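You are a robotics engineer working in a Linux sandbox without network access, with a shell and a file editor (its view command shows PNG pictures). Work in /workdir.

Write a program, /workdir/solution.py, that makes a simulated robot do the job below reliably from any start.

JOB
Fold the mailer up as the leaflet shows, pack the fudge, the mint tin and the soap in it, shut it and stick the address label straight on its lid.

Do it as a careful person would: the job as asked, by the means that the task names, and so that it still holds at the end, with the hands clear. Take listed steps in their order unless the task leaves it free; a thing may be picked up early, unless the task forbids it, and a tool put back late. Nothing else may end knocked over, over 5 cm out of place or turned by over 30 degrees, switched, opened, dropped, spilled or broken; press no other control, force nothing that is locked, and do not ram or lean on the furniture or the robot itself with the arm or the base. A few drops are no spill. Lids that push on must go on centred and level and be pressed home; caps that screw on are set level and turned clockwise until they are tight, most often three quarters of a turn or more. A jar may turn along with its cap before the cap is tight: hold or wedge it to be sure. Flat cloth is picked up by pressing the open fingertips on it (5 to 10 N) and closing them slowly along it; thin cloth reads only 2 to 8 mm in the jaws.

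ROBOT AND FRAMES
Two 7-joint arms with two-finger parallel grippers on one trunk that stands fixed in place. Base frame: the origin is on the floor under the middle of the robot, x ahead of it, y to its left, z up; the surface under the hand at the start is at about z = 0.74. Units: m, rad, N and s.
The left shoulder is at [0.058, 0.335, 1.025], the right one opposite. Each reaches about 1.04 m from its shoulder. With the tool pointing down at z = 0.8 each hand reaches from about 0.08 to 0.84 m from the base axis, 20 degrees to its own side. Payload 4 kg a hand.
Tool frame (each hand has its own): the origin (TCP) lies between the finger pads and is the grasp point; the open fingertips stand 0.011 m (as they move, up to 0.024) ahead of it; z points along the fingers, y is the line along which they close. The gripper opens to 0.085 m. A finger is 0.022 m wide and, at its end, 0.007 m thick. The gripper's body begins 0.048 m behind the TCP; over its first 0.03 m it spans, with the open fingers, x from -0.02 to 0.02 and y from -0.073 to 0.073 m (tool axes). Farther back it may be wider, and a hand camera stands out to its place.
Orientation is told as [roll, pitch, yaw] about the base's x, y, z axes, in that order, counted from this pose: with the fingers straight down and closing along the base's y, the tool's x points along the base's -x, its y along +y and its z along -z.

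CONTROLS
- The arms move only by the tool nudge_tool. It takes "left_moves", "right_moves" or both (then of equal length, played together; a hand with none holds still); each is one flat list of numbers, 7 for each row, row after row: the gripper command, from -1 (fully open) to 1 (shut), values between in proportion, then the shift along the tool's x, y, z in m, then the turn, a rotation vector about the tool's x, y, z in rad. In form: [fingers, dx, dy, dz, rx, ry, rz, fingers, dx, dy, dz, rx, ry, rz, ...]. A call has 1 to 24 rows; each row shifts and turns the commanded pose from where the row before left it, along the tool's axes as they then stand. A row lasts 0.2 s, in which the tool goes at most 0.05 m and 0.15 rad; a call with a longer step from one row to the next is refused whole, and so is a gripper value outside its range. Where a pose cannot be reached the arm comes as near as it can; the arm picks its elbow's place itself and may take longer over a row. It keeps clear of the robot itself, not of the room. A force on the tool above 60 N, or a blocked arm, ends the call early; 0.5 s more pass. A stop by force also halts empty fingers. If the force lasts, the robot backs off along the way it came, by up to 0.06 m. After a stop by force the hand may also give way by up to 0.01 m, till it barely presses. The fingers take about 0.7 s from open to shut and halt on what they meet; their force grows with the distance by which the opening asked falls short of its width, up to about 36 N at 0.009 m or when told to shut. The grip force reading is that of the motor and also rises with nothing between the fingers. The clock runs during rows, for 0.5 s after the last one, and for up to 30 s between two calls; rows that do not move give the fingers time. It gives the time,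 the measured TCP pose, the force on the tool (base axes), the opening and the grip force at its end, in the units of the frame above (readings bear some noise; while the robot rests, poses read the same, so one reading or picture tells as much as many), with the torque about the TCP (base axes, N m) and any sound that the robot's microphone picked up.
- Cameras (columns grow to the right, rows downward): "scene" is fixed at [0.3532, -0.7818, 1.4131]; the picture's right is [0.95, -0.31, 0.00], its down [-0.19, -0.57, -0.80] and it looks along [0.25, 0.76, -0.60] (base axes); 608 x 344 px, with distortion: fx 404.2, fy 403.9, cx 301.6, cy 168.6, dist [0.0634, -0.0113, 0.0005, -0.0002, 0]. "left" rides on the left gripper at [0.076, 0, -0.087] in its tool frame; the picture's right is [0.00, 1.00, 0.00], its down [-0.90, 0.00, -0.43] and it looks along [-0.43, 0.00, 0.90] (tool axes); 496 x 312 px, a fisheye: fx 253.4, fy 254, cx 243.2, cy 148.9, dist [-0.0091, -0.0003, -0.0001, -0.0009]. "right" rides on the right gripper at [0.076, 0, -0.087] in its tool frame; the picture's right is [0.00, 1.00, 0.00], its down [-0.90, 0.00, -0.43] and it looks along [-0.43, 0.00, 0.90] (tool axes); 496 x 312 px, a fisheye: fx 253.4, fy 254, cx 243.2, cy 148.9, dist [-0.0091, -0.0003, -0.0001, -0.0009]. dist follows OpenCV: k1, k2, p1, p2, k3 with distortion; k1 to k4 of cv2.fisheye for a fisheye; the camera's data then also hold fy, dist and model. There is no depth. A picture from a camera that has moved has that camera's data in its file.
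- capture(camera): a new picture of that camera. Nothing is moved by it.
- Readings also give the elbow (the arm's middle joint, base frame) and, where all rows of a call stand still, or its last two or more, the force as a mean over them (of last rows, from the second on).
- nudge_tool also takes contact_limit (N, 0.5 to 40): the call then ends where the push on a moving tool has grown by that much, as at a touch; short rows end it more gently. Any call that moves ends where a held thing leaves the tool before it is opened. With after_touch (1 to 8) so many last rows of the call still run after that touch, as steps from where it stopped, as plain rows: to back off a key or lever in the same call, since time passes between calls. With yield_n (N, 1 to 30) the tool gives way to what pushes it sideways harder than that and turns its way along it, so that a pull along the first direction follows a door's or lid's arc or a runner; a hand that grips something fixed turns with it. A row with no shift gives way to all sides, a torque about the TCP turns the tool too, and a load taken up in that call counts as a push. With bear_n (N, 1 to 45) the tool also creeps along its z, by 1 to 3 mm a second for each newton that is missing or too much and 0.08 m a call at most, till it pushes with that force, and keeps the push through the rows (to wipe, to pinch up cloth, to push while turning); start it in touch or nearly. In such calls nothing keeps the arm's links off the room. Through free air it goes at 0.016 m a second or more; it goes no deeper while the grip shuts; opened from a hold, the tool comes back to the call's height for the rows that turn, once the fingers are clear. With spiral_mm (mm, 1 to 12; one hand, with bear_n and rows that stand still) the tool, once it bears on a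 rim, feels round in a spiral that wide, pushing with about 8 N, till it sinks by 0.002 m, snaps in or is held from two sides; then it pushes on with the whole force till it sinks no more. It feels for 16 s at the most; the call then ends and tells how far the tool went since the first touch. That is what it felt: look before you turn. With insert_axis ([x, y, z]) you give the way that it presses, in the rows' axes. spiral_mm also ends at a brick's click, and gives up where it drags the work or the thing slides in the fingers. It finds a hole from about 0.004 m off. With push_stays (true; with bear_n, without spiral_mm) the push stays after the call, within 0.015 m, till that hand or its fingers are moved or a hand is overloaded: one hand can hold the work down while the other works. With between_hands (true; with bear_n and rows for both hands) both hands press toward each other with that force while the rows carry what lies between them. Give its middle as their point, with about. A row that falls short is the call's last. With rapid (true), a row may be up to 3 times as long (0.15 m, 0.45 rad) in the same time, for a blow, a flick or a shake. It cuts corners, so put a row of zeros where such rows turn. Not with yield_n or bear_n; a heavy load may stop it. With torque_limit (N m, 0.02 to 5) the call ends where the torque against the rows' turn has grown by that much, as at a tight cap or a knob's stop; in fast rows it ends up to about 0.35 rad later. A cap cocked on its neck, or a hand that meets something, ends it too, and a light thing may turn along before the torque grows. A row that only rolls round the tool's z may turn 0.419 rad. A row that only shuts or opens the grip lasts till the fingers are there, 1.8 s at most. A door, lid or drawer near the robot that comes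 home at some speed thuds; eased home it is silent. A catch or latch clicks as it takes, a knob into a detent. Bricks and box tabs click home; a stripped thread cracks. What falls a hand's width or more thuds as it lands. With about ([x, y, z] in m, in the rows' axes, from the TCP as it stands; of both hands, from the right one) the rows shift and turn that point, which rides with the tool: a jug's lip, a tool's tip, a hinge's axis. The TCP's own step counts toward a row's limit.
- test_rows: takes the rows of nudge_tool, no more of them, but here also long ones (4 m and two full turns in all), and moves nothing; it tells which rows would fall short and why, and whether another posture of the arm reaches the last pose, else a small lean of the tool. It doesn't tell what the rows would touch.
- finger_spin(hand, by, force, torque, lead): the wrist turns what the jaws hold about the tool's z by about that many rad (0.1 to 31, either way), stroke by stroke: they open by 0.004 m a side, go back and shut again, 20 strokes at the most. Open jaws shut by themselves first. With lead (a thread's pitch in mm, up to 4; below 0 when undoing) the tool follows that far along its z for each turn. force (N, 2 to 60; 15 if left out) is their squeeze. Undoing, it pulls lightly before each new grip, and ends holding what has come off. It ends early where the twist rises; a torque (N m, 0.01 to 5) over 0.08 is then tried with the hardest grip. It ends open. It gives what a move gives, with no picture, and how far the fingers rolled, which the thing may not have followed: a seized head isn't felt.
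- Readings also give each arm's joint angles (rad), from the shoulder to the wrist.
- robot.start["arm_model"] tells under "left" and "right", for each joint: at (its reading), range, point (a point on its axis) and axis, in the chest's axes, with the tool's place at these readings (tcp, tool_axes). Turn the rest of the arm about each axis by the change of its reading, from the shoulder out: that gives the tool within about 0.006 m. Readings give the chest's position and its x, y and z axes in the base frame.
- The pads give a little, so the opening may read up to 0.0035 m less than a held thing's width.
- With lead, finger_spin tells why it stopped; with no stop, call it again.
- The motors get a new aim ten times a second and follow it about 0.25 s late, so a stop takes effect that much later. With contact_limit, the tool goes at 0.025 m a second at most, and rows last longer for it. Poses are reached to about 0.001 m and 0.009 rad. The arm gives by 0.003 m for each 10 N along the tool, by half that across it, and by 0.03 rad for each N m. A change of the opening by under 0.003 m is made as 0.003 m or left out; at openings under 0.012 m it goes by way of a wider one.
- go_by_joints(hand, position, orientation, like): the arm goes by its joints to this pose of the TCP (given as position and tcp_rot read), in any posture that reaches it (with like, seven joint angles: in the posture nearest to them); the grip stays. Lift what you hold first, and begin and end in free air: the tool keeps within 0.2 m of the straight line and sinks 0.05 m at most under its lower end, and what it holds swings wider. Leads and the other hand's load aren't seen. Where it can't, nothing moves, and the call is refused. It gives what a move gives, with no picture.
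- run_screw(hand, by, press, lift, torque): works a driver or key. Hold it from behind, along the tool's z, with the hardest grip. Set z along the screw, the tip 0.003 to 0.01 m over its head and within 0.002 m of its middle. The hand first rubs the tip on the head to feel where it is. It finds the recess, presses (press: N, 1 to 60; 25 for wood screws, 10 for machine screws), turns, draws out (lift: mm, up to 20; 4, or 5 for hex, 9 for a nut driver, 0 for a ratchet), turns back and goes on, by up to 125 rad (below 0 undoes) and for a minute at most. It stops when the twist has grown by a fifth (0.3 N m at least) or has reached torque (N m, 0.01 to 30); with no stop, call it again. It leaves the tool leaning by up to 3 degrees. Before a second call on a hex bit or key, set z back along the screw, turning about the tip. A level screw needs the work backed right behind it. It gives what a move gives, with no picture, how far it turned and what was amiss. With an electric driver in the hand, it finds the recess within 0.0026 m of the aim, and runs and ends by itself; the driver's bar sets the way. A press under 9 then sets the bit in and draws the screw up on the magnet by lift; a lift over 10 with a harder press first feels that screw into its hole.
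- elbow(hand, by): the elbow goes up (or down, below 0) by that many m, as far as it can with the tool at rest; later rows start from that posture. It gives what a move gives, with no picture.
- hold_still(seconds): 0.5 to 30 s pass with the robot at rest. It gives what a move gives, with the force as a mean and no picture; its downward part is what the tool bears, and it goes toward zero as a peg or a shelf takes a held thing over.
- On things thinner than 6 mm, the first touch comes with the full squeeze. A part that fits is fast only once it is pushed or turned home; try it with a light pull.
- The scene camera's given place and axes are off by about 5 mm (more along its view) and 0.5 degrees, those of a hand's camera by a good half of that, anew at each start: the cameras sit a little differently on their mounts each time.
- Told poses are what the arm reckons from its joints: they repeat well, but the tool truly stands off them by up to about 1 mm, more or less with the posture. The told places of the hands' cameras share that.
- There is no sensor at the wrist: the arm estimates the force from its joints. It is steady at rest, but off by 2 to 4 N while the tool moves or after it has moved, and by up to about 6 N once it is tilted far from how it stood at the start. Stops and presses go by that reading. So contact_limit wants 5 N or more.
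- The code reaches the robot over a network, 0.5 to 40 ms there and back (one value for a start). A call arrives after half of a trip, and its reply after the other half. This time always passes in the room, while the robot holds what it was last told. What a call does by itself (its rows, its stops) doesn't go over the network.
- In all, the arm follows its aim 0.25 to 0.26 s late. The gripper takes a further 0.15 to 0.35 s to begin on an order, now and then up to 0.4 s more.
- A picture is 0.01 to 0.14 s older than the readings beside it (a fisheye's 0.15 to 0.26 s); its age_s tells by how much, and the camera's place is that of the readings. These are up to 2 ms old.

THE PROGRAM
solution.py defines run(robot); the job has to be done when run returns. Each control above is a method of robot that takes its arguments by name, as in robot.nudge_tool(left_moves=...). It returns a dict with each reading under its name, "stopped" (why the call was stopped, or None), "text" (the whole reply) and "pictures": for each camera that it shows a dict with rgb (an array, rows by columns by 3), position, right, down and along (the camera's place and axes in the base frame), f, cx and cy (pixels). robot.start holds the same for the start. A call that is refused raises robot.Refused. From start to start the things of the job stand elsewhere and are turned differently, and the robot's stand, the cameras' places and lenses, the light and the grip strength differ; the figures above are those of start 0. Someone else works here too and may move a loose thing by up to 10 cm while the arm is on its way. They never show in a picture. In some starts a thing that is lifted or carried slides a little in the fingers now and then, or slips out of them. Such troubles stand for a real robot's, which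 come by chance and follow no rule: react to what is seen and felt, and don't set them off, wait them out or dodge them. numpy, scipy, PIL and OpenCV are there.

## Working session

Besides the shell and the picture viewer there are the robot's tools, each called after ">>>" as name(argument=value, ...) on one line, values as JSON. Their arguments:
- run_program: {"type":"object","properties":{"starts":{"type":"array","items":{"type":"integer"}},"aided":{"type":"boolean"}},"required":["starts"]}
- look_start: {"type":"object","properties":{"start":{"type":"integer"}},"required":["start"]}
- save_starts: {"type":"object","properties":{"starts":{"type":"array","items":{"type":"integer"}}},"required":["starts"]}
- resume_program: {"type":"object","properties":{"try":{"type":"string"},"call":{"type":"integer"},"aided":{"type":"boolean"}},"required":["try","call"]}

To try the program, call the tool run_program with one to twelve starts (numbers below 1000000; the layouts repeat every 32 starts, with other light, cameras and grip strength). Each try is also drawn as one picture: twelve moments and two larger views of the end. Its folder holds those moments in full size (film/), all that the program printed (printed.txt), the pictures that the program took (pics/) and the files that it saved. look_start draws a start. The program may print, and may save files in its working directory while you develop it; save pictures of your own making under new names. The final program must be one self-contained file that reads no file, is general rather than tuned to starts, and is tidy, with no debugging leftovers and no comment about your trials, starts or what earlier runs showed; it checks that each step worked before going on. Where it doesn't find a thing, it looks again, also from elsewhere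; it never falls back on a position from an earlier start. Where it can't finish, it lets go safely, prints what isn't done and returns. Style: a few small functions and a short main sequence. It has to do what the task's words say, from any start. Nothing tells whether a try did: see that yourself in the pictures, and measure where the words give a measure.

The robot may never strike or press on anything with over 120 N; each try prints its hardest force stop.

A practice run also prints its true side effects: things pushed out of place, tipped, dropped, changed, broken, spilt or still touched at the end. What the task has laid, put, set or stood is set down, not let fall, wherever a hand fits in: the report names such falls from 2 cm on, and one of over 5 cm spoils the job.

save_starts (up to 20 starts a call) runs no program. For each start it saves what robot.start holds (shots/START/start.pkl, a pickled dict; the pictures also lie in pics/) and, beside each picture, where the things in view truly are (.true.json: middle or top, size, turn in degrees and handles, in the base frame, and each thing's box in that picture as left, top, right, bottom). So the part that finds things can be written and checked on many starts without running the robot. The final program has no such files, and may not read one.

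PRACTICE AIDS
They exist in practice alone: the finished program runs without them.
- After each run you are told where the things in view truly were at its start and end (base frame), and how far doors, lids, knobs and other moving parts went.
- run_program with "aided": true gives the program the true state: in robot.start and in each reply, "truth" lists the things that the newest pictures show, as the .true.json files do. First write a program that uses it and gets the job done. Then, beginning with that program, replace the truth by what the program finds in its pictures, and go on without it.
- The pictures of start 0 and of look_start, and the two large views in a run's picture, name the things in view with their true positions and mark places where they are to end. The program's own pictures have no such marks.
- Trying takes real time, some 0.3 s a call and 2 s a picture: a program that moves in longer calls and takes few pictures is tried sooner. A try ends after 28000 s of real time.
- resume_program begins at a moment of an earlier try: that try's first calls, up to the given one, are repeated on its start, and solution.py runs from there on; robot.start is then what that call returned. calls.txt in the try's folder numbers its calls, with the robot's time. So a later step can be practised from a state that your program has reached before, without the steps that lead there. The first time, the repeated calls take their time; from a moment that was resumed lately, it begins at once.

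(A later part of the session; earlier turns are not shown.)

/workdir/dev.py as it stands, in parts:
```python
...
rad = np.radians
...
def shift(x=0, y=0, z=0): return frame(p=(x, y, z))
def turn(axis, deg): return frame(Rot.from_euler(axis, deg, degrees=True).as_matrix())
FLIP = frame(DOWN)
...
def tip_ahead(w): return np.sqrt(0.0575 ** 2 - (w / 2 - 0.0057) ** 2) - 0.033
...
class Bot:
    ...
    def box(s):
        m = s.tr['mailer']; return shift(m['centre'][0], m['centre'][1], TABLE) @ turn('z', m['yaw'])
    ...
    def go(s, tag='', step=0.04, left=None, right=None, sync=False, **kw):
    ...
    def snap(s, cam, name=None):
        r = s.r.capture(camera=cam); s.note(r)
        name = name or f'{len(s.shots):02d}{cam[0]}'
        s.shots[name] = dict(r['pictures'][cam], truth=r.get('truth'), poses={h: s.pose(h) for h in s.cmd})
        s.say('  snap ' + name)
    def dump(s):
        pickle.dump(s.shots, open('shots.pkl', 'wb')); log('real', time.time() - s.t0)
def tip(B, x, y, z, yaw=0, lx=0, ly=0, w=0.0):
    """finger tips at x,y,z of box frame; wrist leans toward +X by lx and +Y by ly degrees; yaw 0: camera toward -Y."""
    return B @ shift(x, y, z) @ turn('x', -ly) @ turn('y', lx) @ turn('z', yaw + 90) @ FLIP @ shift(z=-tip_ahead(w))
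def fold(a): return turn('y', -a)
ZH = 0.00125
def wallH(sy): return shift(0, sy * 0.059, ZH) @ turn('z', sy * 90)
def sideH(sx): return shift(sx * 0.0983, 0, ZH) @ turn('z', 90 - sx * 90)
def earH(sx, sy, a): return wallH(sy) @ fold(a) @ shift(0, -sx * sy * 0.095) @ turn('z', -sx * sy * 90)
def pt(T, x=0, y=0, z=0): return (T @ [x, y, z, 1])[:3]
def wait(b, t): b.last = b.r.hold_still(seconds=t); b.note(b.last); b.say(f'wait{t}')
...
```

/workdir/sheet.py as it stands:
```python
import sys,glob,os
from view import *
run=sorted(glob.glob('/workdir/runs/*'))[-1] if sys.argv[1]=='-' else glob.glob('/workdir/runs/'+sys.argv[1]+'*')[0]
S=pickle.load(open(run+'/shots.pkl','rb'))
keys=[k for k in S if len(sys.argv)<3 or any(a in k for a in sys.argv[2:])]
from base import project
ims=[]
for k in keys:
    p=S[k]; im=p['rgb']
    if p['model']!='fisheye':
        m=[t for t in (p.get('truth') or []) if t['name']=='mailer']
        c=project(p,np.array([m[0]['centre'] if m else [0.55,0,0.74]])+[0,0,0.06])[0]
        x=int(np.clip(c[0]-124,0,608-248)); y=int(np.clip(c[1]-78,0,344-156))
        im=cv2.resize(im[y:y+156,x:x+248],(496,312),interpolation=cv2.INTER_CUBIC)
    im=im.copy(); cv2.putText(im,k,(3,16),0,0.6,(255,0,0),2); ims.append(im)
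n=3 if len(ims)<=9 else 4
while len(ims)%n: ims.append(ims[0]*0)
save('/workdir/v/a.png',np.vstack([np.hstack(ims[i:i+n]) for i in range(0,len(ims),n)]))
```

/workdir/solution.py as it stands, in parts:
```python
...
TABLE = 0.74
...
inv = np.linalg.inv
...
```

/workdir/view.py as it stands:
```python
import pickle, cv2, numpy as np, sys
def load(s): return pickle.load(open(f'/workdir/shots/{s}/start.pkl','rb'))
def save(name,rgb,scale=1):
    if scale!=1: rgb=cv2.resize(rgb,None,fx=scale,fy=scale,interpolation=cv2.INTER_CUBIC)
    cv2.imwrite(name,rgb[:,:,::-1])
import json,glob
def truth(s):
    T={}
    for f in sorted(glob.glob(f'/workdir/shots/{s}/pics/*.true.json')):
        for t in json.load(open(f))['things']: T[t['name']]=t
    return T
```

>>> run_program(starts=[2], aided=true)

```text
start 2: the program ran to its end; ended at 50 s after 43 calls; force stops 0; side effects: post box is still touched; picture: runs/016_start2/film.png
truly, at the start (base frame, m): mailer middle [0.487, -0.051, 0.741], turned -85.0 degrees; fudge middle [0.73, 0.322, 0.748], turned -153.0 degrees; mailer inside top [0.491, -0.051, 0.743], turned -85.0 degrees; mint tin middle [0.586, 0.228, 0.748], turned 65.0 degrees; soap middle [0.455, 0.276, 0.748], turned -112.0 degrees; address label middle [0.493, -0.422, 0.816], turned -105.0 degrees; mailer right front ear middle [0.407, -0.181, 0.741], turned to -0.0 degrees (shut 90.0, open 0.0); mailer right outer wall middle [0.5, -0.184, 0.741], turned to -0.0 degrees (shut 90.0, open 0.0); mailer front wall middle [0.394, -0.06, 0.741], turned to 0.0 degrees (shut 90.0, open 0.0); mailer right wall top middle [0.503, -0.221, 0.741], turned to 0.0 degrees (shut 90.0, open 0.0); mailer left inner wall middle [0.467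, 0.156, 0.741], turned to 0.0 degrees (shut 90.0, open 0.0); mailer right inner wall middle [0.507, -0.258, 0.741], turned to 0.0 degrees (shut 90.0, open 0.0); mailer left wall top middle [0.471, 0.119, 0.741], turned to 0.0 degrees (shut 90.0, open 0.0); mailer right back ear middle [0.59, -0.163, 0.741], turned to 0.0 degrees (shut 90.0, open 0.0); mailer left outer wall middle [0.474, 0.081, 0.741], turned to -0.0 degrees (shut 90.0, open 0.0); mailer back wall middle [0.58, -0.042, 0.741], turned to -0.0 degrees (shut 90.0, open 0.0)
truly, at the end (base frame, m): mailer middle [0.504, -0.053, 0.741], turned -83.0 degrees; fudge middle [0.73, 0.322, 0.748], turned -153.0 degrees; mailer inside top [0.508, -0.052, 0.743], turned -83.0 degrees; mint tin middle [0.586, 0.228, 0.748], turned 65.0 degrees; soap middle [0.455, 0.276, 0.748], turned -112.0 degrees; address label middle [0.493, -0.422, 0.816], turned -105.0 degrees; mailer back wall middle [0.597, -0.042, 0.742], turned to 0.0 degrees (shut 90.0, open 0.0); mailer front wall middle [0.412, -0.063, 0.742], turned to 0.0 degrees (shut 90.0, open 0.0); mailer right outer wall middle [0.52, -0.185, 0.742], turned to 0.0 degrees (shut 90.0, open 0.0); mailer right back ear middle [0.61, -0.163, 0.742], turned to 0.0 degrees (shut 90.0, open 0.0); mailer right front ear middle [0.427, -0.184, 0.742], turned to 0.0 degrees (shut 90.0, open 0.0); mailer left outer wall middle [0.489, 0.079, 0.742], turned to 0.0 degrees (shut 90.0, open 0.0); mailer left back ear middle [0.582, 0.078, 0.742], turned to 0.0 degrees (shut 90.0, open 0.0); mailer right wall top middle [0.524, -0.222, 0.742], turned to -0.0 degrees (shut 90.0, open 0.0); mailer lid middle [0.688, -0.031, 0.742], turned to -0.0 degrees (shut 90.0,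 open 0.0); mailer left front ear middle [0.399, 0.057, 0.742], turned to 0.0 degrees (shut 90.0, open 0.0)
truly, parts that move: mailer right front ear turns from 90 (shut) to 0 (open) degrees: -0 at the start, -0 to -0 on the way, 0 at the end; mailer right outer wall turns from 90 (shut) to 0 (open) degrees: -0 at the start, -0 to -0 on the way, 0 at the end; mailer front wall turns from 90 (shut) to 0 (open) degrees: 0 at the start, 0 to 14.9 on the way, 0 at the end; mailer right wall top turns from 90 (shut) to 0 (open) degrees: 0 at the start, 0 to 0 on the way, -0 at the end; mailer left inner wall turns from 90 (shut) to 0 (open) degrees: 0 at the start, 0 to 0 on the way, 0 at the end; mailer right inner wall turns from 90 (shut) to 0 (open) degrees: 0 at the start, 0 to 0 on the way, 0 at the end; mailer left wall top turns from 90 (shut) to 0 (open) degrees: 0 at the start, 0 to 0 on the way, 0 at the end; mailer right back ear turns from 90 (shut) to 0 (open) degrees: 0 at the start, 0 to 0 on the way, 0 at the end
```

```bash
cd /workdir && ./lg | cut -c1-150
```

```text
hold t8 l:e-0.3,0.2,14.0 F-8,6,25 w0 | (0.487, -0.051, -85.0, 0)
down t13 r:e0.5,0.2,0.7 F-1,1,-0 w0 | (0.487, -0.052, -85.0, 0)
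in 0 0.003 t14 r:e-1.2,-0.7,0.6 F-5,0,-1 w0 | (0.489, -0.052, -85.0, 0)
  5 t15 r:e-1.3,-0.6,-0.6 F-4,0,-2 w0 F=4
  10 t16 r:e0.9,-0.1,0.2 F-1,1,-0 w0 F=0
  15 t18 r:e-0.1,-0.6,-0.2 F-0,1,-0 w0
  20 t18 r:e0.3,0.0,-0.1 F-1,1,-0 w0
  off t19 r:e0.6,-0.2,0.5 F-1,0,2 w0
down t21 r:e-0.1,0.0,0.8 F-2,1,3 w0
in 0 0.005 t23 r:e-4.3,-0.7,0.7 F-9,-0,7 w0 | (0.49, -0.052, -85.0, 0)
  5 t24 r:e-2.9,-1.3,-1.4 F-6,0,0 w0 | (0.491, -0.053, -85.0, 0) F=3
  10 t24 r:e-3.2,-1.2,-2.0 F-6,0,-1 w0 F=7
  15 t25 r:e-3.3,-1.3,-1.5 F-7,1,-1 w0 F=12
  20 t26 r:e0.5,0.1,0.3 F-1,0,-0 w0 | (0.492, -0.053, -84.0, 0) F=0
  off t26 r:e0.0,-0.2,0.3 F-1,1,1 w0
down t29 r:e-0.1,-0.5,0.7 F-0,1,2 w0
in 0 0.007 t30 r:e-6.4,-0.8,0.9 F-13,-0,7 w0 | (0.493, -0.053, -84.0, 0)
  5 t31 r:e-5.7,-1.7,-2.5 F-11,-0,-2 w0 | (0.494, -0.053, -84.0, 0)
  10 t32 r:e-5.6,-1.6,-2.5 F-11,-1,-2 w0 F=6
  15 t32 r:e-5.8,-1.9,-2.3 F-11,-1,-1 w0 F=11
  20 t34 r:e0.0,0.8,0.4 F-2,0,-0 w0 | (0.495, -0.053, -84.0, 0) F=-0
  off t35 r:e-0.3,0.0,1.2 F-1,-1,0 w0
down t37 r:e-0.4,0.1,0.9 F-2,-0,1 w0
in 0 0.009 t39 r:e-7.0,-0.4,1.0 F-12,-3,5 w0 | (0.497, -0.053, -84.0, 0)
  5 t40 r:e-7.1,-0.5,-1.1 F-11,-2,1 w0 F=3
  10 t40 r:e-7.1,-0.5,-1.7 F-11,-1,0 w0 F=7
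  15 t41 r:e-6.2,-1.0,-1.3 F-10,-1,-1 w0 | (0.499, -0.053, -84.0, 0) F=11
  20 t42 r:e-6.5,-0.9,-1.3 F-12,-1,-0 w0 F=15
  off t42 r:e-0.2,0.7,1.1 F-2,0,-0 w0 F=0
down t45 r:e-0.1,0.4,0.5 F-2,1,2 w0
in 0 0.012 t47 r:e-9.3,-0.8,0.8 F-16,-0,5 w0 | (0.502, -0.053, -84.0, 0)
  5 t48 r:e-8.9,-1.2,-1.8 F-16,0,0 w0
  10 t48 r:e-9.1,-1.1,-2.1 F-16,-0,-1 w0 F=6
  15 t49 r:e-9.5,-1.0,-2.1 F-15,1,-1 w0 F=10
  20 t50 r:e-7.8,-1.1,-2.2 F-12,-1,-2 w0 | (0.504, -0.053, -83.0, 0) F=13
  off t50 r:e0.0,-0.2,0.6 F-1,1,0 w0 F=0
real 61.819833517074585
```

```bash
cd /workdir && cat > st1.py <<'EOF'
HAND = {-1: 'left', 1: 'right'}
def hold(b, h, P, w, z=0.0025, push=0.012):
    up = lambda d: shift(z=z + d) @ P
    b.go('', **{h: [w, up(0.1), up(0.012)]})
    b.go('hold', step=0.006, **{h: [up(-push)]})
def rise(b, h, d=0.1): b.go('', **{h: [shift(z=d) @ b.cmd[h]]})
def park(b, *sxs):
    B = b.box()
    b.go('', **{HAND[sx]: [tip(B, sx * 0.24, -0.03, 0.2, 0, sx * 10)] for sx in sxs})
def flip(b, h, H, y, L, yaw, d):
    """friction lift; yaw: tool yaw relative to hinge frame (+-90: back of finger)"""
    half = 0.011 if yaw % 180 == 0 else 0.0075
    def Q(a, r, dz=0): return H @ shift(r * np.cos(rad(a)) + half, y, r * np.sin(rad(a)) - ZH - 0.001 + dz) @ turn('z', yaw) @ FLIP @ shift(z=-tip_ahead(0))
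    b.go('', **{h: [0.0, Q(0, L + 0.008, 0.1), Q(0, L + 0.008, 0.01)]})
    b.go('', step=0.004, **{h: [Q(0, L + 0.008)]})
    b.go('lifted', **{h: [Q(0, L), Q(0, L - d), Q(0, L - d)] + [Q(k, L - d) for k in range(15, 91, 15)]})
    b.go('off', **{h: [Q(75, L), Q(60, L + 0.03)]})
def front(b):
    B = b.box()
    hold(b, 'left', tip(B, 0.031, 0.035, 0, 0, -35), 0.0, z=0.0068, push=0.017)
    flip(b, 'right', B @ wallH(-1), 0.025, 0.068, 180, 0.008)
    B = b.box()
    P = lambda d, z: tip(B, 0.04, -0.059 - d - 0.011, z, 0, 10)
    A = lambda a: P(0.05 * np.cos(rad(a)), 0.05 * np.sin(rad(a)) + 0.002)
    b.go('', right=[P(0.085, 0.08), P(0.085, 0.008)])
    b.go('up', step=0.015, right=[P(0.065, 0.008), P(0.05, 0.018), P(0.03, 0.036), A(90)])
    b.go('over', right=[A(a) for a in np.linspace(100, 150, 6)])
    wait(b, 8)
    b.go('back', right=[A(a) for a in np.linspace(140, 80, 5)] + [P(0.02, 0.12)])
    rise(b, 'left'); park(b, -1, 1)
def back(b):
    B = b.box()
    b.go('', left=[0.0, tip(B, -0.2, 0.0, 0.2, 90), tip(B, -0.17, 0.088, 0.12, 180)])
    hold(b, 'right', tip(B, 0.0, 0.088, 0, 0, 25), 0.0, z=0.0055)
    flip(b, 'left', B @ earH(-1, 1, 0), -0.029, 0.053, 90, 0.005)
    B = b.box()
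    def G(a, e, back=0.0, s=22):
        return B @ earH(-1, 1, a) @ fold(e) @ shift(0.016, -0.038) @ turn('z', -s) @ turn('y', -90) @ turn('z', -90) @ shift(z=-tip_ahead(0) - back)
    b.go('pre', left=[0.025, G(0, 45, 0.06)])
    b.go('at', left=[G(0, 45)], step=0.015)
    b.go('grip', left=[0.0])
    rise(b, 'right'); park(b, 1)
    E = lambda a: np.interp(a, [0, 80, 100, 147], [45, 0, -5, -22])
    for a0, a1 in ((0, 90), (90, 155)):
        b.go(f'a{a1}', left=[G(a, E(a)) for a in np.linspace(a0, a1, 10)[1:]])
    wait(b, 8)
    b.go('ret', left=[G(a, E(a)) for a in np.linspace(147, 90, 10)[1:]])
    b.go('open', left=[0.04])
    b.go('out', left=[G(90, 0, 0.06)])
    b.go('', left=[tip(B, -0.24, 0.0, 0.2, 90, -20)]); park(b, -1)
def ears(b, sx):
    B = b.box(); h = HAND[sx]
    hold(b, HAND[-sx], tip(B, 0.04 if sx < 0 else -0.015, -0.005, 0, 0, 0, -12, w=0.05), 0.05, z=0.005)
    for sy in (1, -1):
        def Q(a, r=0.04, out=0.0):
            p = pt(earH(sx, sy, 80) @ fold(a), r, 0, -0.009)
            az = -sx * np.interp(a, [-45, 0, 150], [-8 * sy, 0, 25 if sy > 0 else 0])
            return B @ shift(p[0], p[1], 0.035) @ turn('z', az) @ tip(np.eye(4), 0, 0, 0, 0, sx * 55) @ shift(z=-out)
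        b.go('', **{h: [0.0, Q(-45, 0.055, out=0.11)]})
        b.go('e90', **{h: [Q(-45, 0.055), Q(-45, 0.055)] + [Q(a) for a in range(-20, 91, 10)]})
        b.go('e150', **{h: [Q(a) for a in range(100, 161, 10)]})
        wait(b, 8)
        b.go('rel', **{h: [Q(a) for a in range(130, 69, -20)] + [Q(70, out=0.1)]})
    park(b, sx); b.snap(h); rise(b, HAND[-sx]); park(b, -sx)
def side(b, sx):
    B = b.box(); h = HAND[sx]
    hold(b, HAND[-sx], tip(B, sx * 0.02, -0.005, 0, 0, -sx * 25, -10), 0.0, z=0.007, push=0.015)
    flip(b, h, B @ sideH(sx) @ shift(0.0725), 0, 0.0687, -90 * sx, 0.007)
    b.snap(h)
EOF
cat > e5.py <<'EOF'
def run(robot):
    b = Bot(robot)
    park(b, -1, 1)
    front(b); back(b); ears(b, -1); ears(b, 1)
    b.snap('left'); b.snap('right')
    side(b, -1)
    b.dump()
EOF
./mk st1.py e5.py; python3 mock.py 0.496 0.001 -93
```

```text
'hold' hold:154 front:169 run:222  LOW left 9 link
'lifted' flip:165 front:170 run:222  HANDS 9 bracket-link
'at' back:189 run:222  LOW left 8 link
'a155' back:194 run:222  LOW left 6 link
'ret' back:196 run:222  LOW left 11 link
'e150' ears:210 run:222  HANDS 12 link-pad
time 178.19999999999928
```

```bash
cd /workdir && sed -i 's/0.0687, -90 \* sx/0.0687, 90 * sx/; s/tip(B, 0.031, 0.035, 0, 0, -35), 0.0, z=0.0068/tip(B, 0.031, 0.04, 0, 0, -32, 6), 0.0, z=0.0075/' st1.py && ./mk st1.py e5.py; python3 mock.py 0.496 0.001 -93
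```

```text
'hold' hold:154 front:169 run:222  LOW left 10 link
'lifted' flip:165 front:170 run:222  HANDS 7 cam-link
'over' front:176 run:222  HANDS 12 cam-link
'back' front:178 run:222  HANDS 13 bracket-link
'at' back:189 run:222  LOW left 8 link
'a155' back:194 run:222  LOW left 6 link
'ret' back:196 run:222  LOW left 11 link
'e150' ears:210 run:222  HANDS 12 link-pad
time 173.6999999999995
```

>>> run_program(starts=[15], aided=true)

```text
start 15: the program ran to its end; ended at 198 s after 76 calls; force stops 0; side effects: post box is still touched; picture: runs/017_start15/film.png
truly, at the start (base frame, m): mailer middle [0.496, 0.001, 0.741], turned -93.0 degrees; fudge middle [0.788, 0.176, 0.748], turned -34.0 degrees; mailer inside top [0.5, 0.0, 0.743], turned -93.0 degrees; mint tin middle [0.607, 0.335, 0.748], turned -76.0 degrees; soap middle [0.72, 0.339, 0.748], turned -93.0 degrees; address label middle [0.537, -0.445, 0.816], turned -80.0 degrees; mailer left inner wall middle [0.507, 0.209, 0.741], turned to 0.0 degrees (shut 90.0, open 0.0); mailer left wall top middle [0.505, 0.171, 0.741], turned to 0.0 degrees (shut 90.0, open 0.0); mailer left outer wall middle [0.503, 0.133, 0.741], turned to -0.0 degrees (shut 90.0, open 0.0); mailer left back ear middle [0.594, 0.117, 0.741], turned to 0.0 degrees (shut 90.0, open 0.0); mailer left front ear middle [0.41, 0.126, 0.741], turned to -0.0 degrees (shut 90.0, open 0.0); mailer right front ear middle [0.398, -0.116, 0.741], turned to -0.0 degrees (shut 90.0, open 0.0); mailer right outer wall middle [0.49, -0.132, 0.741], turned to -0.0 degrees (shut 90.0, open 0.0); mailer right wall top middle [0.488, -0.17, 0.741], turned to 0.0 degrees (shut 90.0, open 0.0); mailer right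 inner wall middle [0.486, -0.207, 0.741], turned to 0.0 degrees (shut 90.0, open 0.0); mailer left lid wing middle [0.687, 0.104, 0.741], turned to 0.0 degrees (shut 90.0, open 0.0)
truly, at the end (base frame, m): mailer middle [0.502, -0.022, 0.741], turned -109.0 degrees; fudge middle [0.788, 0.176, 0.748], turned -34.0 degrees; mailer inside top [0.506, -0.024, 0.743], turned -109.0 degrees; mint tin middle [0.607, 0.335, 0.748], turned -76.0 degrees; soap middle [0.72, 0.339, 0.748], turned -93.0 degrees; address label middle [0.537, -0.445, 0.816], turned -80.0 degrees; mailer front wall middle [0.443, -0.003, 0.776], turned to 85.8 degrees (shut 90.0, open 0.0); mailer back wall middle [0.567, -0.044, 0.775], turned to 73.9 degrees (shut 90.0, open 0.0); mailer left inner wall middle [0.565, 0.167, 0.764], turned to 40.3 degrees (shut 90.0, open 0.0); mailer left back ear middle [0.573, 0.056, 0.781], turned to 85.8 degrees (shut 90.0, open 0.0); mailer left front ear middle [0.498, 0.097, 0.776], turned to 49.3 degrees (shut 90.0, open 0.0); mailer right back ear middle [0.512, -0.128, 0.781], turned to 86.1 degrees (shut 90.0, open 0.0); mailer left wall top middle [0.556, 0.14, 0.742], turned to 0.4 degrees (shut 90.0, open 0.0); mailer left outer wall middle [0.544, 0.104, 0.741], turned to -0.0 degrees (shut 90.0, open 0.0); mailer lid middle [0.591, -0.052, 0.863], turned to -0.1 degrees (shut 90.0, open 0.0); mailer right front ear middle [0.401, -0.116, 0.774], turned to -10.2 degrees (shut 90.0, open 0.0)
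truly, parts that move: mailer left inner wall turns from 90 (shut) to 0 (open) degrees: 0 at the start, 0 to 85.6 on the way, 40.3 at the end; mailer left wall top turns from 90 (shut) to 0 (open) degrees: 0 at the start, 0 to 8.1 on the way, 0.4 at the end; mailer left outer wall turns from 90 (shut) to 0 (open) degrees: -0 at the start, -0 to 3.6 on the way, -0 at the end; mailer left back ear turns from 90 (shut) to 0 (open) degrees: 0 at the start, -21.5 to 146.8 on the way, 85.8 at the end; mailer left front ear turns from 90 (shut) to 0 (open) degrees: -0 at the start, -24.2 to 85.6 on the way, 49.3 at the end; mailer right front ear turns from 90 (shut) to 0 (open) degrees: -0 at the start, -24.2 to -0 on the way, -10.2 at the end; mailer right outer wall turns from 90 (shut) to 0 (open) degrees: -0 at the start, -0 to 0.6 on the way, 0 at the end; mailer right wall top turns from 90 (shut) to 0 (open) degrees: 0 at the start, 0 to 0.1 on the way, 0.1 at the end
```

```bash
cd /workdir && ./lg | cut -c1-150;  python3 sheet.py -
```

```text
hold t7 l:e0.5,0.4,12.3 F-5,6,22 w0 | (0.497, 0.0, -93.0, 0)
lifted t14 r:e-1.8,-0.4,-0.7 F-4,-1,2 w0 | (0.505, 0.0, -93.0, 0) F=82
off t15 r:e-1.1,-0.2,0.7 F0,0,0 w0 F=38
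up t18 r:e-1.6,-0.3,-0.9 F-4,-1,-2 w0 | (0.505, 0.0, -93.0, 3) B=3 F=87
over t20 r:e-5.0,0.3,5.3 F-11,-2,10 w0 | (0.505, 0.0, -93.0, 0) B=0 F=142 Lfe=-13 Rfe=-13
wait8 t29 F=145 Lfe=-24 Rfe=-24
back t31 r:e-1.1,-0.1,0.3 F-0,1,-0 w0 F=86 Rfe=-10
hold t46 r:e0.4,0.3,9.5 F-4,-4,16 w0 | (0.501, 0.002, -93.0, 0)
lifted t52 l:e-0.4,0.1,6.9 F-5,3,14 w0 | (0.502, 0.002, -93.0, 0) Lbe=88
off t52 l:e-0.0,1.1,-0.4 F-1,-0,-1 w0 Lbe=42
pre t55 l:e-0.0,0.4,-1.3 F-2,2,-2 w25
at t57 l:e0.8,1.7,1.2 F2,6,3 w25
grip t58 l:e-0.6,-1.2,-0.2 F1,0,-0 w3 Lbe=44
a90 t66 l:e-0.4,0.4,-0.6 F2,1,1 w3 | (0.499, 0.006, -96.0, 0) B=89 Lbe=1 Lfe=-10
a155 t68 l:e2.1,1.4,3.5 F4,3,9 w8 | (0.497, 0.005, -95.0, 0) B=142 Lbe=-15
wait8 t77 | (0.496, 0.004, -95.0, 4) B=146 Lbe=-22 Lo=4
ret t80 l:e0.9,0.7,0.5 F0,3,1 w3 | (0.493, 0.01, -100.0, 4) B=91 Lbe=5 Lt=2
open t81 l:e0.0,1.1,-1.7 F1,1,-2 w40 | (0.493, 0.011, -100.0, 0) B=85 Lo=0
out t82 l:e-0.7,0.5,-1.7 F0,2,-2 w40
hold t94 r:e0.8,0.9,11.2 F-3,-4,20 w52 Rbe=-9
e90 t100 l:e-0.0,1.2,0.1 F1,4,-1 w0 B=88 Lbe=85
e150 t102 l:e-0.1,0.9,-0.2 F-2,3,-0 w0 B=75 Lbe=147
wait8 t111 | (0.494, 0.011, -100.0, 0)
rel t113 l:e-0.0,-0.2,-0.9 F-1,1,-2 w0
e90 t119 l:e1.9,3.6,0.7 F-2,11,0 w0 | (0.51, -0.004, -112.0, 0) F=96 Lbe=86 Lfe=22
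e150 t122 l:e6.5,9.0,0.9 F4,19,1 w0 | (0.501, -0.024, -108.0, 0) F=92 Lfe=86
wait8 t131
rel t133 l:e-0.3,0.7,0.2 F1,0,-3 w0 | (0.501, -0.024, -109.0, 0) F=86 Lfe=49
  snap 00l t135 | (0.502, -0.024, -109.0, 0)
   >> stopped in row 3 (right hand): the held thing left the tool; the commanded pose is now the measured one
hold t144 l:e0.8,-0.0,10.7 F-5,3,21 w52 | (0.501, -0.023, -109.0, 0)
e90 t150 r:e-0.8,0.2,1.1 F2,-2,-0 w0 B=92 Rbe=86
e150 t152 r:e-0.4,-0.1,1.1 F-3,-2,-2 w0 B=74 Rbe=147
wait8 t161
rel t163 r:e-0.2,1.8,0.1 F0,0,0 w0 Rbe=86
   >> right hand out of reach, approached as far as the arm can: row 3 (row 3: joint 4 at its end (1 is at the shoulder); short by 0.02 m and 0.017 ra
   >> right hand out of reach, approached as far as the arm can: row 1 (row 1: joint 4 at its end (1 is at the shoulder); short by 0.037 m and 0.017 r
e90 t167 r:e-50.6,-86.3,59.0 F2,-1,0 w0
e150 t170 r:e0.4,-0.3,-0.5 F1,-1,-0 w0
wait8 t178
rel t180 r:e0.3,-0.3,-0.8 F1,0,-0 w0
  snap 01r t182
   >> stopped in row 3 (left hand): the held thing left the tool; the commanded pose is now the measured one
  snap 02l t186
  snap 03r t186
hold t190 r:e1.2,0.3,12.4 F-6,-6,22 w0 | (0.502, -0.022, -109.0, 0)
lifted t197 l:e0.7,-0.1,2.5 F-0,3,2 w0 Li=86 Lt=8
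off t198 l:e-0.7,-0.1,1.3 F-0,0,-2 w0 Li=40 Lt=0
  snap 04l t198
real 235.11090517044067
```

View /workdir/v/a.png

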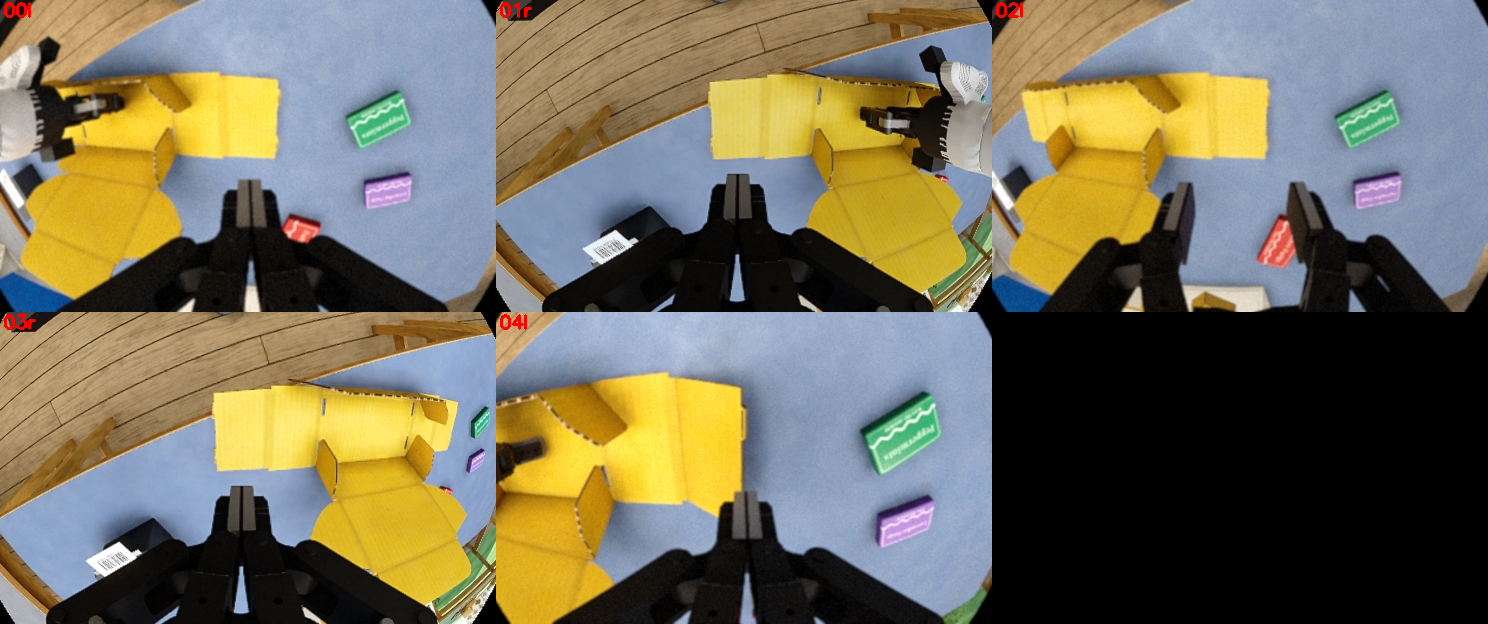

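```bash
cd /workdir && sed -n 32,38p runs/017_start15/calls.txt; python3 - <<'EOF'
s=open('st1.py').read()
i=s.index('def ears')
s=s[:i]+'''def drag(b, h, T):
    B = b.box(); g = tip(np.eye(4), 0, -0.015, 0, 0, 0, -8, w=0.07)
    hold(b, h, B @ g, 0.07, z=0.004, push=0.005)
    b.go('drag', step=0.015, **{h: [T @ inv(B) @ b.cmd[h]]})
    rise(b, h); park(b, -1 if h == 'left' else 1)
def ears(b, sx):
    B = b.box(); h = HAND[sx]
    hold(b, HAND[-sx], tip(B, -sx * 0.192, -0.01, 0, 0, w=0.065), 0.065)
    def Q(a, r=0.04, out=0.0):
        p = pt(earH(sx, 1, 82) @ fold(a), r, 0, -0.009)
        az = -sx * np.interp(a, [-45, 0, 150], [-8, 0, 25])
        return B @ shift(p[0], p[1], 0.03) @ turn('z', az) @ tip(np.eye(4), 0, 0, 0, 0, sx * 55) @ shift(z=-out)
    b.go('', **{h: [0.0, Q(-45, 0.055, out=0.11)]})
    b.go('e90', **{h: [Q(-45, 0.055), Q(-45, 0.055)] + [Q(a) for a in range(-20, 91, 10)]})
    b.go('e150', **{h: [Q(a) for a in range(100, 161, 10)]})
    wait(b, 8)
    b.go('rel', **{h: [Q(a) for a in range(130, 69, -20)] + [Q(70, out=0.1)]})
    def Q(a, r=0.038, z=0.038):
        p = pt(earH(sx, -1, 88) @ fold(a), r, 0, -0.011)
        return tip(B, p[0], p[1], z, 0)
    b.go('', **{h: [Q(-45, 0.05, 0.1)]})
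    b.go('e30', **{h: [Q(-45, 0.05), Q(-45, 0.05)] + [Q(a) for a in range(-20, 31, 10)]})
    b.go('e90', **{h: [Q(a) for a in range(40, 91, 10)]})
    b.go('e150', **{h: [Q(a) for a in range(100, 156, 11)]})
    wait(b, 8)
    b.go('rel', **{h: [Q(a) for a in range(130, 69, -20)] + [Q(70, z=0.1)]})
    park(b, sx); b.snap(h); rise(b, HAND[-sx]); park(b, -sx)
def side(b, sx):
    B = b.box(); h = HAND[sx]
    hold(b, HAND[-sx], tip(B, -sx * 0.005, -0.005, 0, 0, -sx * 25, -10), 0.0, z=0.007, push=0.015)
    flip(b, h, B @ sideH(sx) @ shift(0.0725), 0, 0.0687, 90 * sx, 0.007)
    B = b.box()
    P = lambda x, z, w=0.045, lean=0: tip(B, sx * x, -0.008, z, 0, sx * lean, -8, w=w) @ shift(y=-sx * w / 2)
    b.go('', **{h: [0.045, P(0.255, 0.06, lean=15), P(0.255, 0.018, lean=15)]})
    b.go('s1', step=0.015, **{h: [P(0.24, 0.018, lean=15), P(0.207, 0.045, lean=15), P(0.172, 0.072, lean=15)]})
    b.go('s2', step=0.015, **{h: [P(0.137, 0.092, lean=10), P(0.102, 0.103, lean=5)]})
    b.snap(h)
    b.go('s3', step=0.015, **{h: [P(0.075, 0.096), P(0.062, 0.074)]})
    b.snap(h)
    b.go('s4', step=0.01, **{h: [P(0.062, 0.042)]})
    b.snap(h)
    for w in (0.033, 0.021): b.go(f'w{w}', **{h: [w, P(0.102 - w, 0.042, w)]})
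    b.go('pinch', **{h: [0.009, P(0.0902, 0.042, 0.009), 0.0]})
    wait(b, 3)
    b.snap(h)
    b.go('open', **{h: [0.04]})
    rise(b, h, 0.06); park(b, sx); b.snap(h); rise(b, HAND[-sx]); park(b, -sx)
'''
s=s.replace("def rise(b, h, d=0.1): b.go('', **{h: [shift(z=d) @ b.cmd[h]]})","""def rise(b, h, d=0.1):
    T = shift(z=d) @ b.cmd[h]; b.go('', **{h: [T]})
    if b.last['stopped']: b.go('', **{h: [T]})""")
open('st1.py','w').write(s)
EOF
cat > e8.py <<'EOF'
def run(robot):
    b = Bot(robot)
    drag(b, 'right', shift(0.52, 0, TABLE) @ turn('z', -90))
    ears(b, -1); ears(b, 1)
    side(b, -1)
    b.dump()
EOF
./mk st1.py e8.py; python3 mock.py 0.52 0.0 -90; python3 -c "
exec(open('solution.py').read()); print(tip(np.eye(4),0,0,0))"
```

```text
32 80.8 s nudge_tool
33 81.8 s nudge_tool
34 83.7 s nudge_tool
35 87.6 s nudge_tool
36 91.5 s nudge_tool
37 93.5 s nudge_tool
38 96.4 s nudge_tool
's4' side:241 run:253  HANDS 13 link-link
time 122.00000000000057
[[-0.     -1.      0.      0.    ]
 [-1.      0.      0.      0.    ]
 [ 0.      0.     -1.      0.0242]
 [ 0.      0.      0.      1.    ]]
```

>>> resume_program(try="017_start15", call=35, aided=true)

```text
start 15: the program ran to its end; ended at 240 s after 67 calls; force stops 0; side effects: none; picture: runs/018_start15/film.png
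truly, at the start (base frame, m): mailer middle [0.496, 0.001, 0.741], turned -93.0 degrees; fudge middle [0.788, 0.176, 0.748], turned -34.0 degrees; mailer inside top [0.5, 0.0, 0.743], turned -93.0 degrees; mint tin middle [0.607, 0.335, 0.748], turned -76.0 degrees; soap middle [0.72, 0.339, 0.748], turned -93.0 degrees; address label middle [0.537, -0.445, 0.816], turned -80.0 degrees; mailer left inner wall middle [0.507, 0.209, 0.741], turned to 0.0 degrees (shut 90.0, open 0.0); mailer left wall top middle [0.505, 0.171, 0.741], turned to 0.0 degrees (shut 90.0, open 0.0); mailer left outer wall middle [0.503, 0.133, 0.741], turned to -0.0 degrees (shut 90.0, open 0.0); mailer left back ear middle [0.594, 0.117, 0.741], turned to 0.0 degrees (shut 90.0, open 0.0); mailer left front ear middle [0.41, 0.126, 0.741], turned to -0.0 degrees (shut 90.0, open 0.0); mailer right front ear middle [0.398, -0.116, 0.741], turned to -0.0 degrees (shut 90.0, open 0.0); mailer right outer wall middle [0.49, -0.132, 0.741], turned to -0.0 degrees (shut 90.0, open 0.0); mailer right wall top middle [0.488, -0.17, 0.741], turned to 0.0 degrees (shut 90.0, open 0.0); mailer right inner wall middle [0.486, -0.207, 0.741], turned to 0.0 degrees (shut 90.0, open 0.0); mailer left lid wing middle [0.687, 0.104, 0.741], turned to 0.0 degrees (shut 90.0, open 0.0)
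truly, at the end (base frame, m): mailer middle [0.555, -0.001, 0.741], turned -93.0 degrees; fudge middle [0.788, 0.176, 0.748], turned -34.0 degrees; mailer inside top [0.559, -0.002, 0.743], turned -93.0 degrees; mint tin middle [0.607, 0.335, 0.748], turned -76.0 degrees; soap middle [0.72, 0.339, 0.748], turned -93.0 degrees; address label middle [0.537, -0.445, 0.816], turned -80.0 degrees; mailer left inner wall middle [0.565, 0.197, 0.766], turned to 44.3 degrees (shut 90.0, open 0.0); mailer right lid wing middle [0.644, -0.119, 0.863], turned to 0.0 degrees (shut 90.0, open 0.0); mailer left lid wing middle [0.656, 0.106, 0.863], turned to 0.2 degrees (shut 90.0, open 0.0); mailer right inner wall middle [0.544, -0.209, 0.743], turned to 1.1 degrees (shut 90.0, open 0.0); mailer left front ear middle [0.499, 0.123, 0.775], turned to -1.0 degrees (shut 90.0, open 0.0); mailer right front ear middle [0.488, -0.119, 0.775], turned to 2.3 degrees (shut 90.0, open 0.0); mailer left wall top middle [0.564, 0.169, 0.742], turned to -0.3 degrees (shut 90.0, open 0.0); mailer right wall top middle [0.546, -0.172, 0.742], turned to 1.1 degrees (shut 90.0, open 0.0); mailer left back ear middle [0.603, 0.093, 0.781], turned to 86.0 degrees (shut 90.0, open 0.0); mailer right back ear middle [0.593, -0.099, 0.781], turned to 88.7 degrees (shut 90.0, open 0.0)
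truly, parts that move: mailer left inner wall turns from 90 (shut) to 0 (open) degrees: 0 at the start, -0.1 to 90.6 on the way, 44.3 at the end; mailer left wall top turns from 90 (shut) to 0 (open) degrees: 0 at the start, -0.3 to 9.3 on the way, -0.3 at the end; mailer left outer wall turns from 90 (shut) to 0 (open) degrees: -0 at the start, -5.3 to 3.6 on the way, 0.4 at the end; mailer left back ear turns from 90 (shut) to 0 (open) degrees: 0 at the start, -21.5 to 145.2 on the way, 86 at the end; mailer left front ear turns from 90 (shut) to 0 (open) degrees: -0 at the start, -24.2 to 15.3 on the way, -1 at the end; mailer right front ear turns from 90 (shut) to 0 (open) degrees: -0 at the start, -24.2 to 15.9 on the way, 2.3 at the end; mailer right outer wall turns from 90 (shut) to 0 (open) degrees: -0 at the start, -2.1 to 1.4 on the way, 0 at the end; mailer right wall top turns from 90 (shut) to 0 (open) degrees: 0 at the start, 0 to 1.6 on the way, 1.1 at the end
```

```bash
cd /workdir && ./lg | cut -c1-150;  python3 sheet.py -
```

```text
hold t93 r:e1.2,-0.3,5.0 F-3,-2,11 w70 | (0.493, 0.011, -100.0, 0) B=85 F=85 Lbe=5 Lfe=-10 Rbe=-9 Rfe=-10
drag t94 r:e0.2,1.8,4.5 F-5,0,8 w71 | (0.515, 0.003, -95.0, 0) B=82
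   >> stopped in row 3 (right hand): the held thing left the tool; the commanded pose is now the measured one
hold t103 r:e-0.3,0.5,10.9 F-5,-1,24 w67 | (0.515, 0.002, -95.0, 0)
e90 t110 l:e-0.5,-0.2,0.5 F1,3,-2 w0 Lbe=87
e150 t112 l:e-0.9,-0.2,0.0 F-2,1,-1 w0 B=68 Lbe=145
wait8 t121
rel t124 l:e-0.0,-1.0,-0.4 F-0,2,-2 w0 Lbe=86
e30 t128 l:e0.0,-0.6,-0.1 F-4,1,-1 w0 | (0.517, 0.002, -96.0, 0) Lfe=15
e90 t130 l:e-0.7,1.3,0.9 F-3,6,3 w0 | (0.53, -0.001, -99.0, 1) F=126 Lfe=9 Lo=-5 Lt=3 Rfe=-13
e150 t133 l:e-0.2,-0.7,0.6 F-1,0,-1 w0 | (0.53, -0.001, -99.0, 0) F=114 Lfe=1 Lo=-0 Rfe=-11
wait8 t141
rel t143 l:e0.2,0.2,0.2 F0,0,-1 w0 | (0.531, -0.001, -99.0, 0) F=86
  snap 00l t145
   >> stopped in row 2 (right hand): the held thing left the tool; the commanded pose is now the measured one
hold t155 l:e0.4,1.0,12.9 F-5,2,22 w61 Lt=0
e90 t161 r:e-0.2,-0.4,0.6 F0,-1,0 w0 | (0.53, -0.001, -99.0, 0) Rbe=87
e150 t163 r:e-0.6,-0.3,1.0 F-2,-2,-1 w0 B=73 Rbe=150
wait8 t172
rel t174 r:e-0.7,-0.3,0.1 F0,-2,-1 w0
e30 t178 r:e-0.5,-0.9,0.6 F-3,-0,-1 w0 | (0.534, -0.002, -99.0, 1) Rbe=89 Rfe=16
e90 t180 r:e-0.7,-0.8,0.7 F-1,-1,0 w0 | (0.554, -0.002, -94.0, 1) F=115 Rfe=8 Ro=-2
e150 t182 r:e-0.3,-0.4,0.5 F-2,-0,-0 w0 | (0.554, -0.002, -93.0, 0) F=103 Rfe=2 Ro=0
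wait8 t191
rel t193 r:e-0.0,0.7,1.5 F0,-1,0 w0 | (0.556, -0.002, -93.0, 0) F=86
  snap 01r t196
   >> stopped in row 2 (left hand): the held thing left the tool; the commanded pose is now the measured one
hold t205 r:e0.1,0.5,12.7 F-4,-6,21 w0 | (0.555, -0.001, -93.0, 0)
lifted t211 l:e0.3,-0.6,6.2 F-4,3,11 w0 Li=91
off t212 l:e-0.5,-0.4,-1.0 F-0,-1,-0 w0 Li=43
s1 t218 l:e0.2,0.9,-0.2 F1,2,-2 w45 Li=85 Lo=2 Lt=9
s2 t220 l:e-0.1,1.2,-0.1 F-1,-0,-2 w45 Li=44
  snap 02l t220
s3 t222 l:e-0.3,1.1,-0.6 F0,0,1 w45 Lt=-0
  snap 03l t222
s4 t223 l:e-0.3,1.0,-0.3 F-0,-0,-0 w45
  snap 04l t223
w0.033 t224 l:e0.5,0.9,0.3 F-0,0,-1 w33
w0.021 t226 l:e0.4,0.3,0.3 F0,-1,-1 w21
pinch t228 l:e-0.1,0.6,0.5 F-1,-1,-0 w0
wait3 t231
  snap 05l t231
open t233 l:e0.4,1.2,-0.1 F-1,-1,-0 w40
  snap 06l t236
real 191.49007439613342
```

View /workdir/v/a.png

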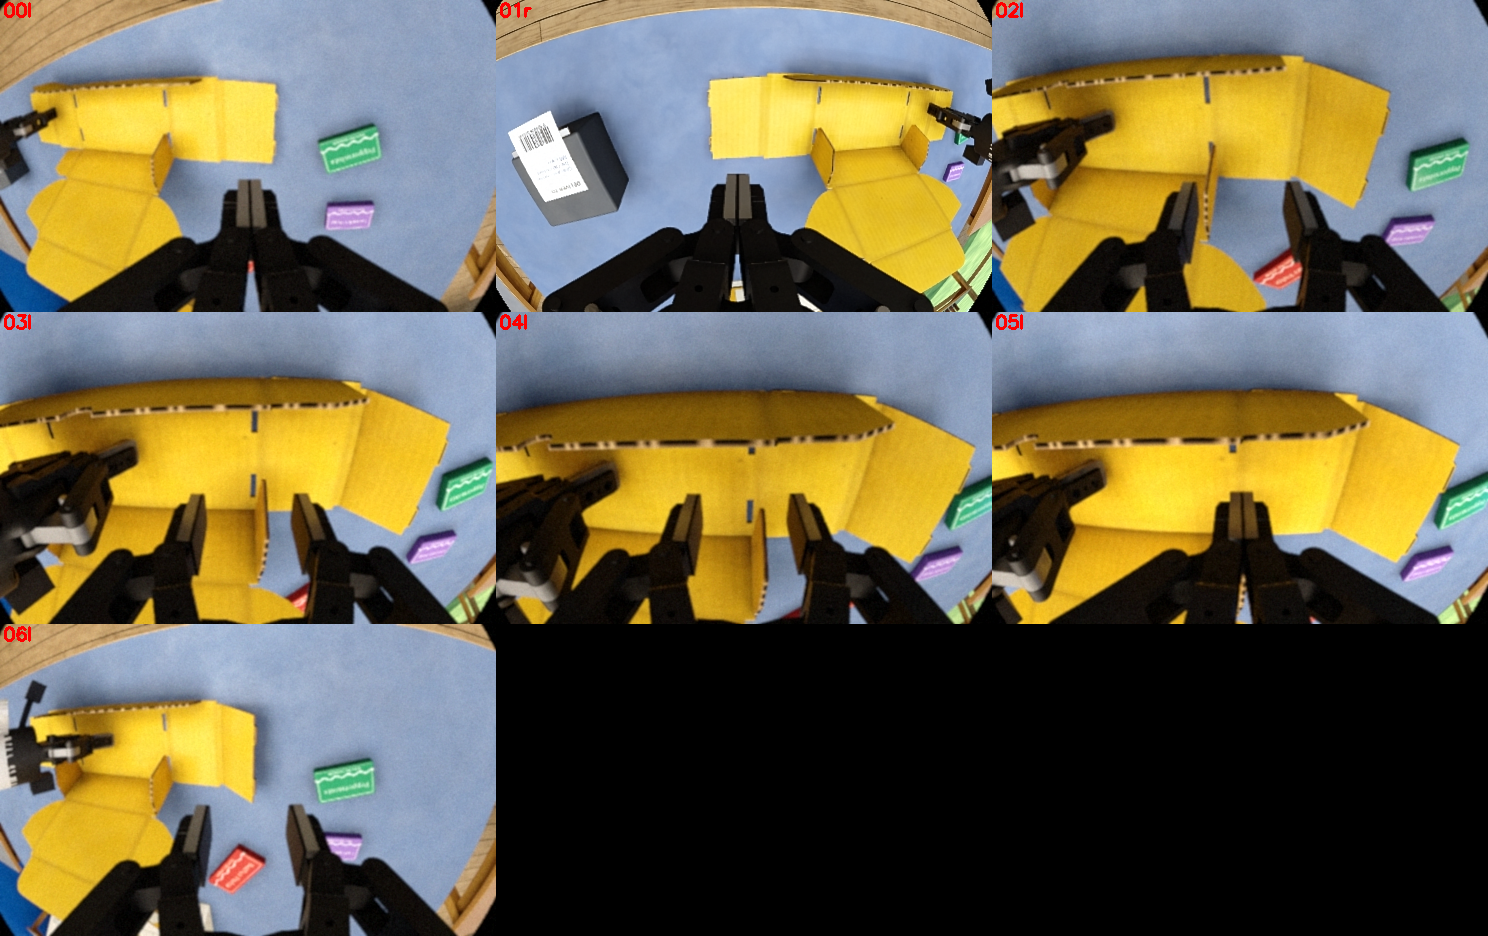

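```bash
cd /workdir && python3 - <<'EOF'
s=open('st1.py').read()
i=s.index('def ears'); j=s.index('def side')
s=s[:i]+'''def ears(b, sx):
    B = b.box(); h = HAND[sx]
    hold(b, HAND[-sx], tip(B, 0.04 if sx < 0 else -0.018, -0.005, 0, 0, 0, -12, w=0.05), 0.05, z=0.005)
    for sy in (-1, 1):
        def Q(a, r=0.042, out=0.0):
            p = pt(earH(sx, sy, 85) @ fold(a), r, 0, -0.009)
            az = -sx * sy * np.interp(a, [0, 150], [-15, 25])
            return B @ shift(p[0], p[1], np.interp(a, [0, 90], [0.012, 0.02])) @ turn('z', az) @ tip(np.eye(4), 0, 0, 0, 0, sx * (52 if sy > 0 else 42)) @ shift(z=-out)
        b.go('', **{h: [0.0, shift(z=0.04) @ Q(-45, 0.05, out=0.08)]})
        b.go('e30', **{h: [Q(-45, 0.05), Q(-45, 0.05)] + [Q(a) for a in range(-20, 31, 10)]})
        b.go('e90', **{h: [Q(a) for a in range(40, 91, 10)]})
        b.go('e150', **{h: [Q(a) for a in range(100, 161, 10)]})
        wait(b, 8)
        b.go('rel', **{h: [Q(a) for a in range(130, 69, -20)] + [Q(70, out=0.12)]})
    park(b, sx); b.snap(h); rise(b, HAND[-sx]); park(b, -sx)
'''+s[j:]
s=s.replace("B @ sideH(sx) @ shift(0.0725), 0, 0.0687, 90 * sx, 0.007","B @ sideH(sx), 0, 0.1412, 90 * sx, 0.005")
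s=s.replace("""    b.go('', **{h: [0.045, P(0.255, 0.06, lean=15), P(0.255, 0.018, lean=15)]})
    b.go('s1', step=0.015, **{h: [P(0.24, 0.018, lean=15), P(0.207, 0.045, lean=15), P(0.172, 0.072, lean=15)]})
    b.go('s2', step=0.015, **{h: [P(0.137, 0.092, lean=10), P(0.102, 0.103, lean=5)]})
""","""    b.go('', **{h: [0.045, P(0.245, 0.11, lean=20), P(0.24, 0.05, lean=20)]})
    A = lambda a: P(0.0983 + 0.1412 * np.cos(rad(a)) + 0.0085, 0.1412 * np.sin(rad(a)), lean=(90 - a) / 3) @ shift(z=0.025)
    b.go('s1', step=0.015, **{h: [A(a) for a in range(30, 71, 10)]})
    b.go('s2', step=0.015, **{h: [A(80), A(90), P(0.102, 0.11)]})
""").replace("P(0.075, 0.096)","P(0.078, 0.1)")
s=s.replace("np.linspace(100, 150, 6)","np.linspace(100, 141, 6)").replace("np.linspace(140, 80, 5)","np.linspace(130, 80, 5)").replace("(90, 155)","(90, 146)").replace("np.linspace(147, 90, 10)[1:]","np.linspace(140, 82, 10)[1:]").replace("G(90, 0, 0.06)","G(82, 0, 0.06)").replace("[0, 80, 100, 147], [45, 0, -5, -22]","[0, 80, 100, 147], [45, 0, -3, -18]")
s=s.replace("[Q(75, L), Q(60, L + 0.03)]","[Q(75, L), Q(60, L + 0.02)]")
open('st1.py','w').write(s)
EOF
cat > e8.py <<'EOF'
def run(robot):
    b = Bot(robot)
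    park(b, -1, 1)
    front(b); back(b)
    drag(b, 'right', shift(0.52, 0, TABLE) @ turn('z', -90))
    ears(b, -1); ears(b, 1)
    side(b, -1)
    b.dump()
EOF
./mk st1.py e8.py; python3 mock.py 0.51 0.0 -95
```

```text
'hold' hold:154 front:171 run:246  LOW left 10 link
'lifted' flip:167 front:172 run:246  HANDS 7 cam-link
'over' front:178 run:246  HANDS 13 bracket-link
'pre' back:190 run:246  REACH left 6
'at' back:191 run:246  REACH left 12 LOW left 8 link
'a146' back:196 run:246  LOW left 8 link
'ret' back:198 run:246  LOW left 11 link
'' ears:215 run:248  REACH right 15
'e30' ears:216 run:248  REACH right 12
'e150' ears:218 run:248  HANDS 4 link-link
's4' side:235 run:249  HANDS 13 link-link
time 203.69999999999848
```

```bash
cd /workdir && sed -i 's/tip(B, 0.04 if sx < 0 else -0.018, -0.005, 0, 0, 0, -12, w=0.05), 0.05/tip(B, 0.04 if sx < 0 else -0.025, -0.005, 0, 0, 0, -12, w=0.04), 0.04/' st1.py && ./mk st1.py e8.py
```

```text
(no output)
```

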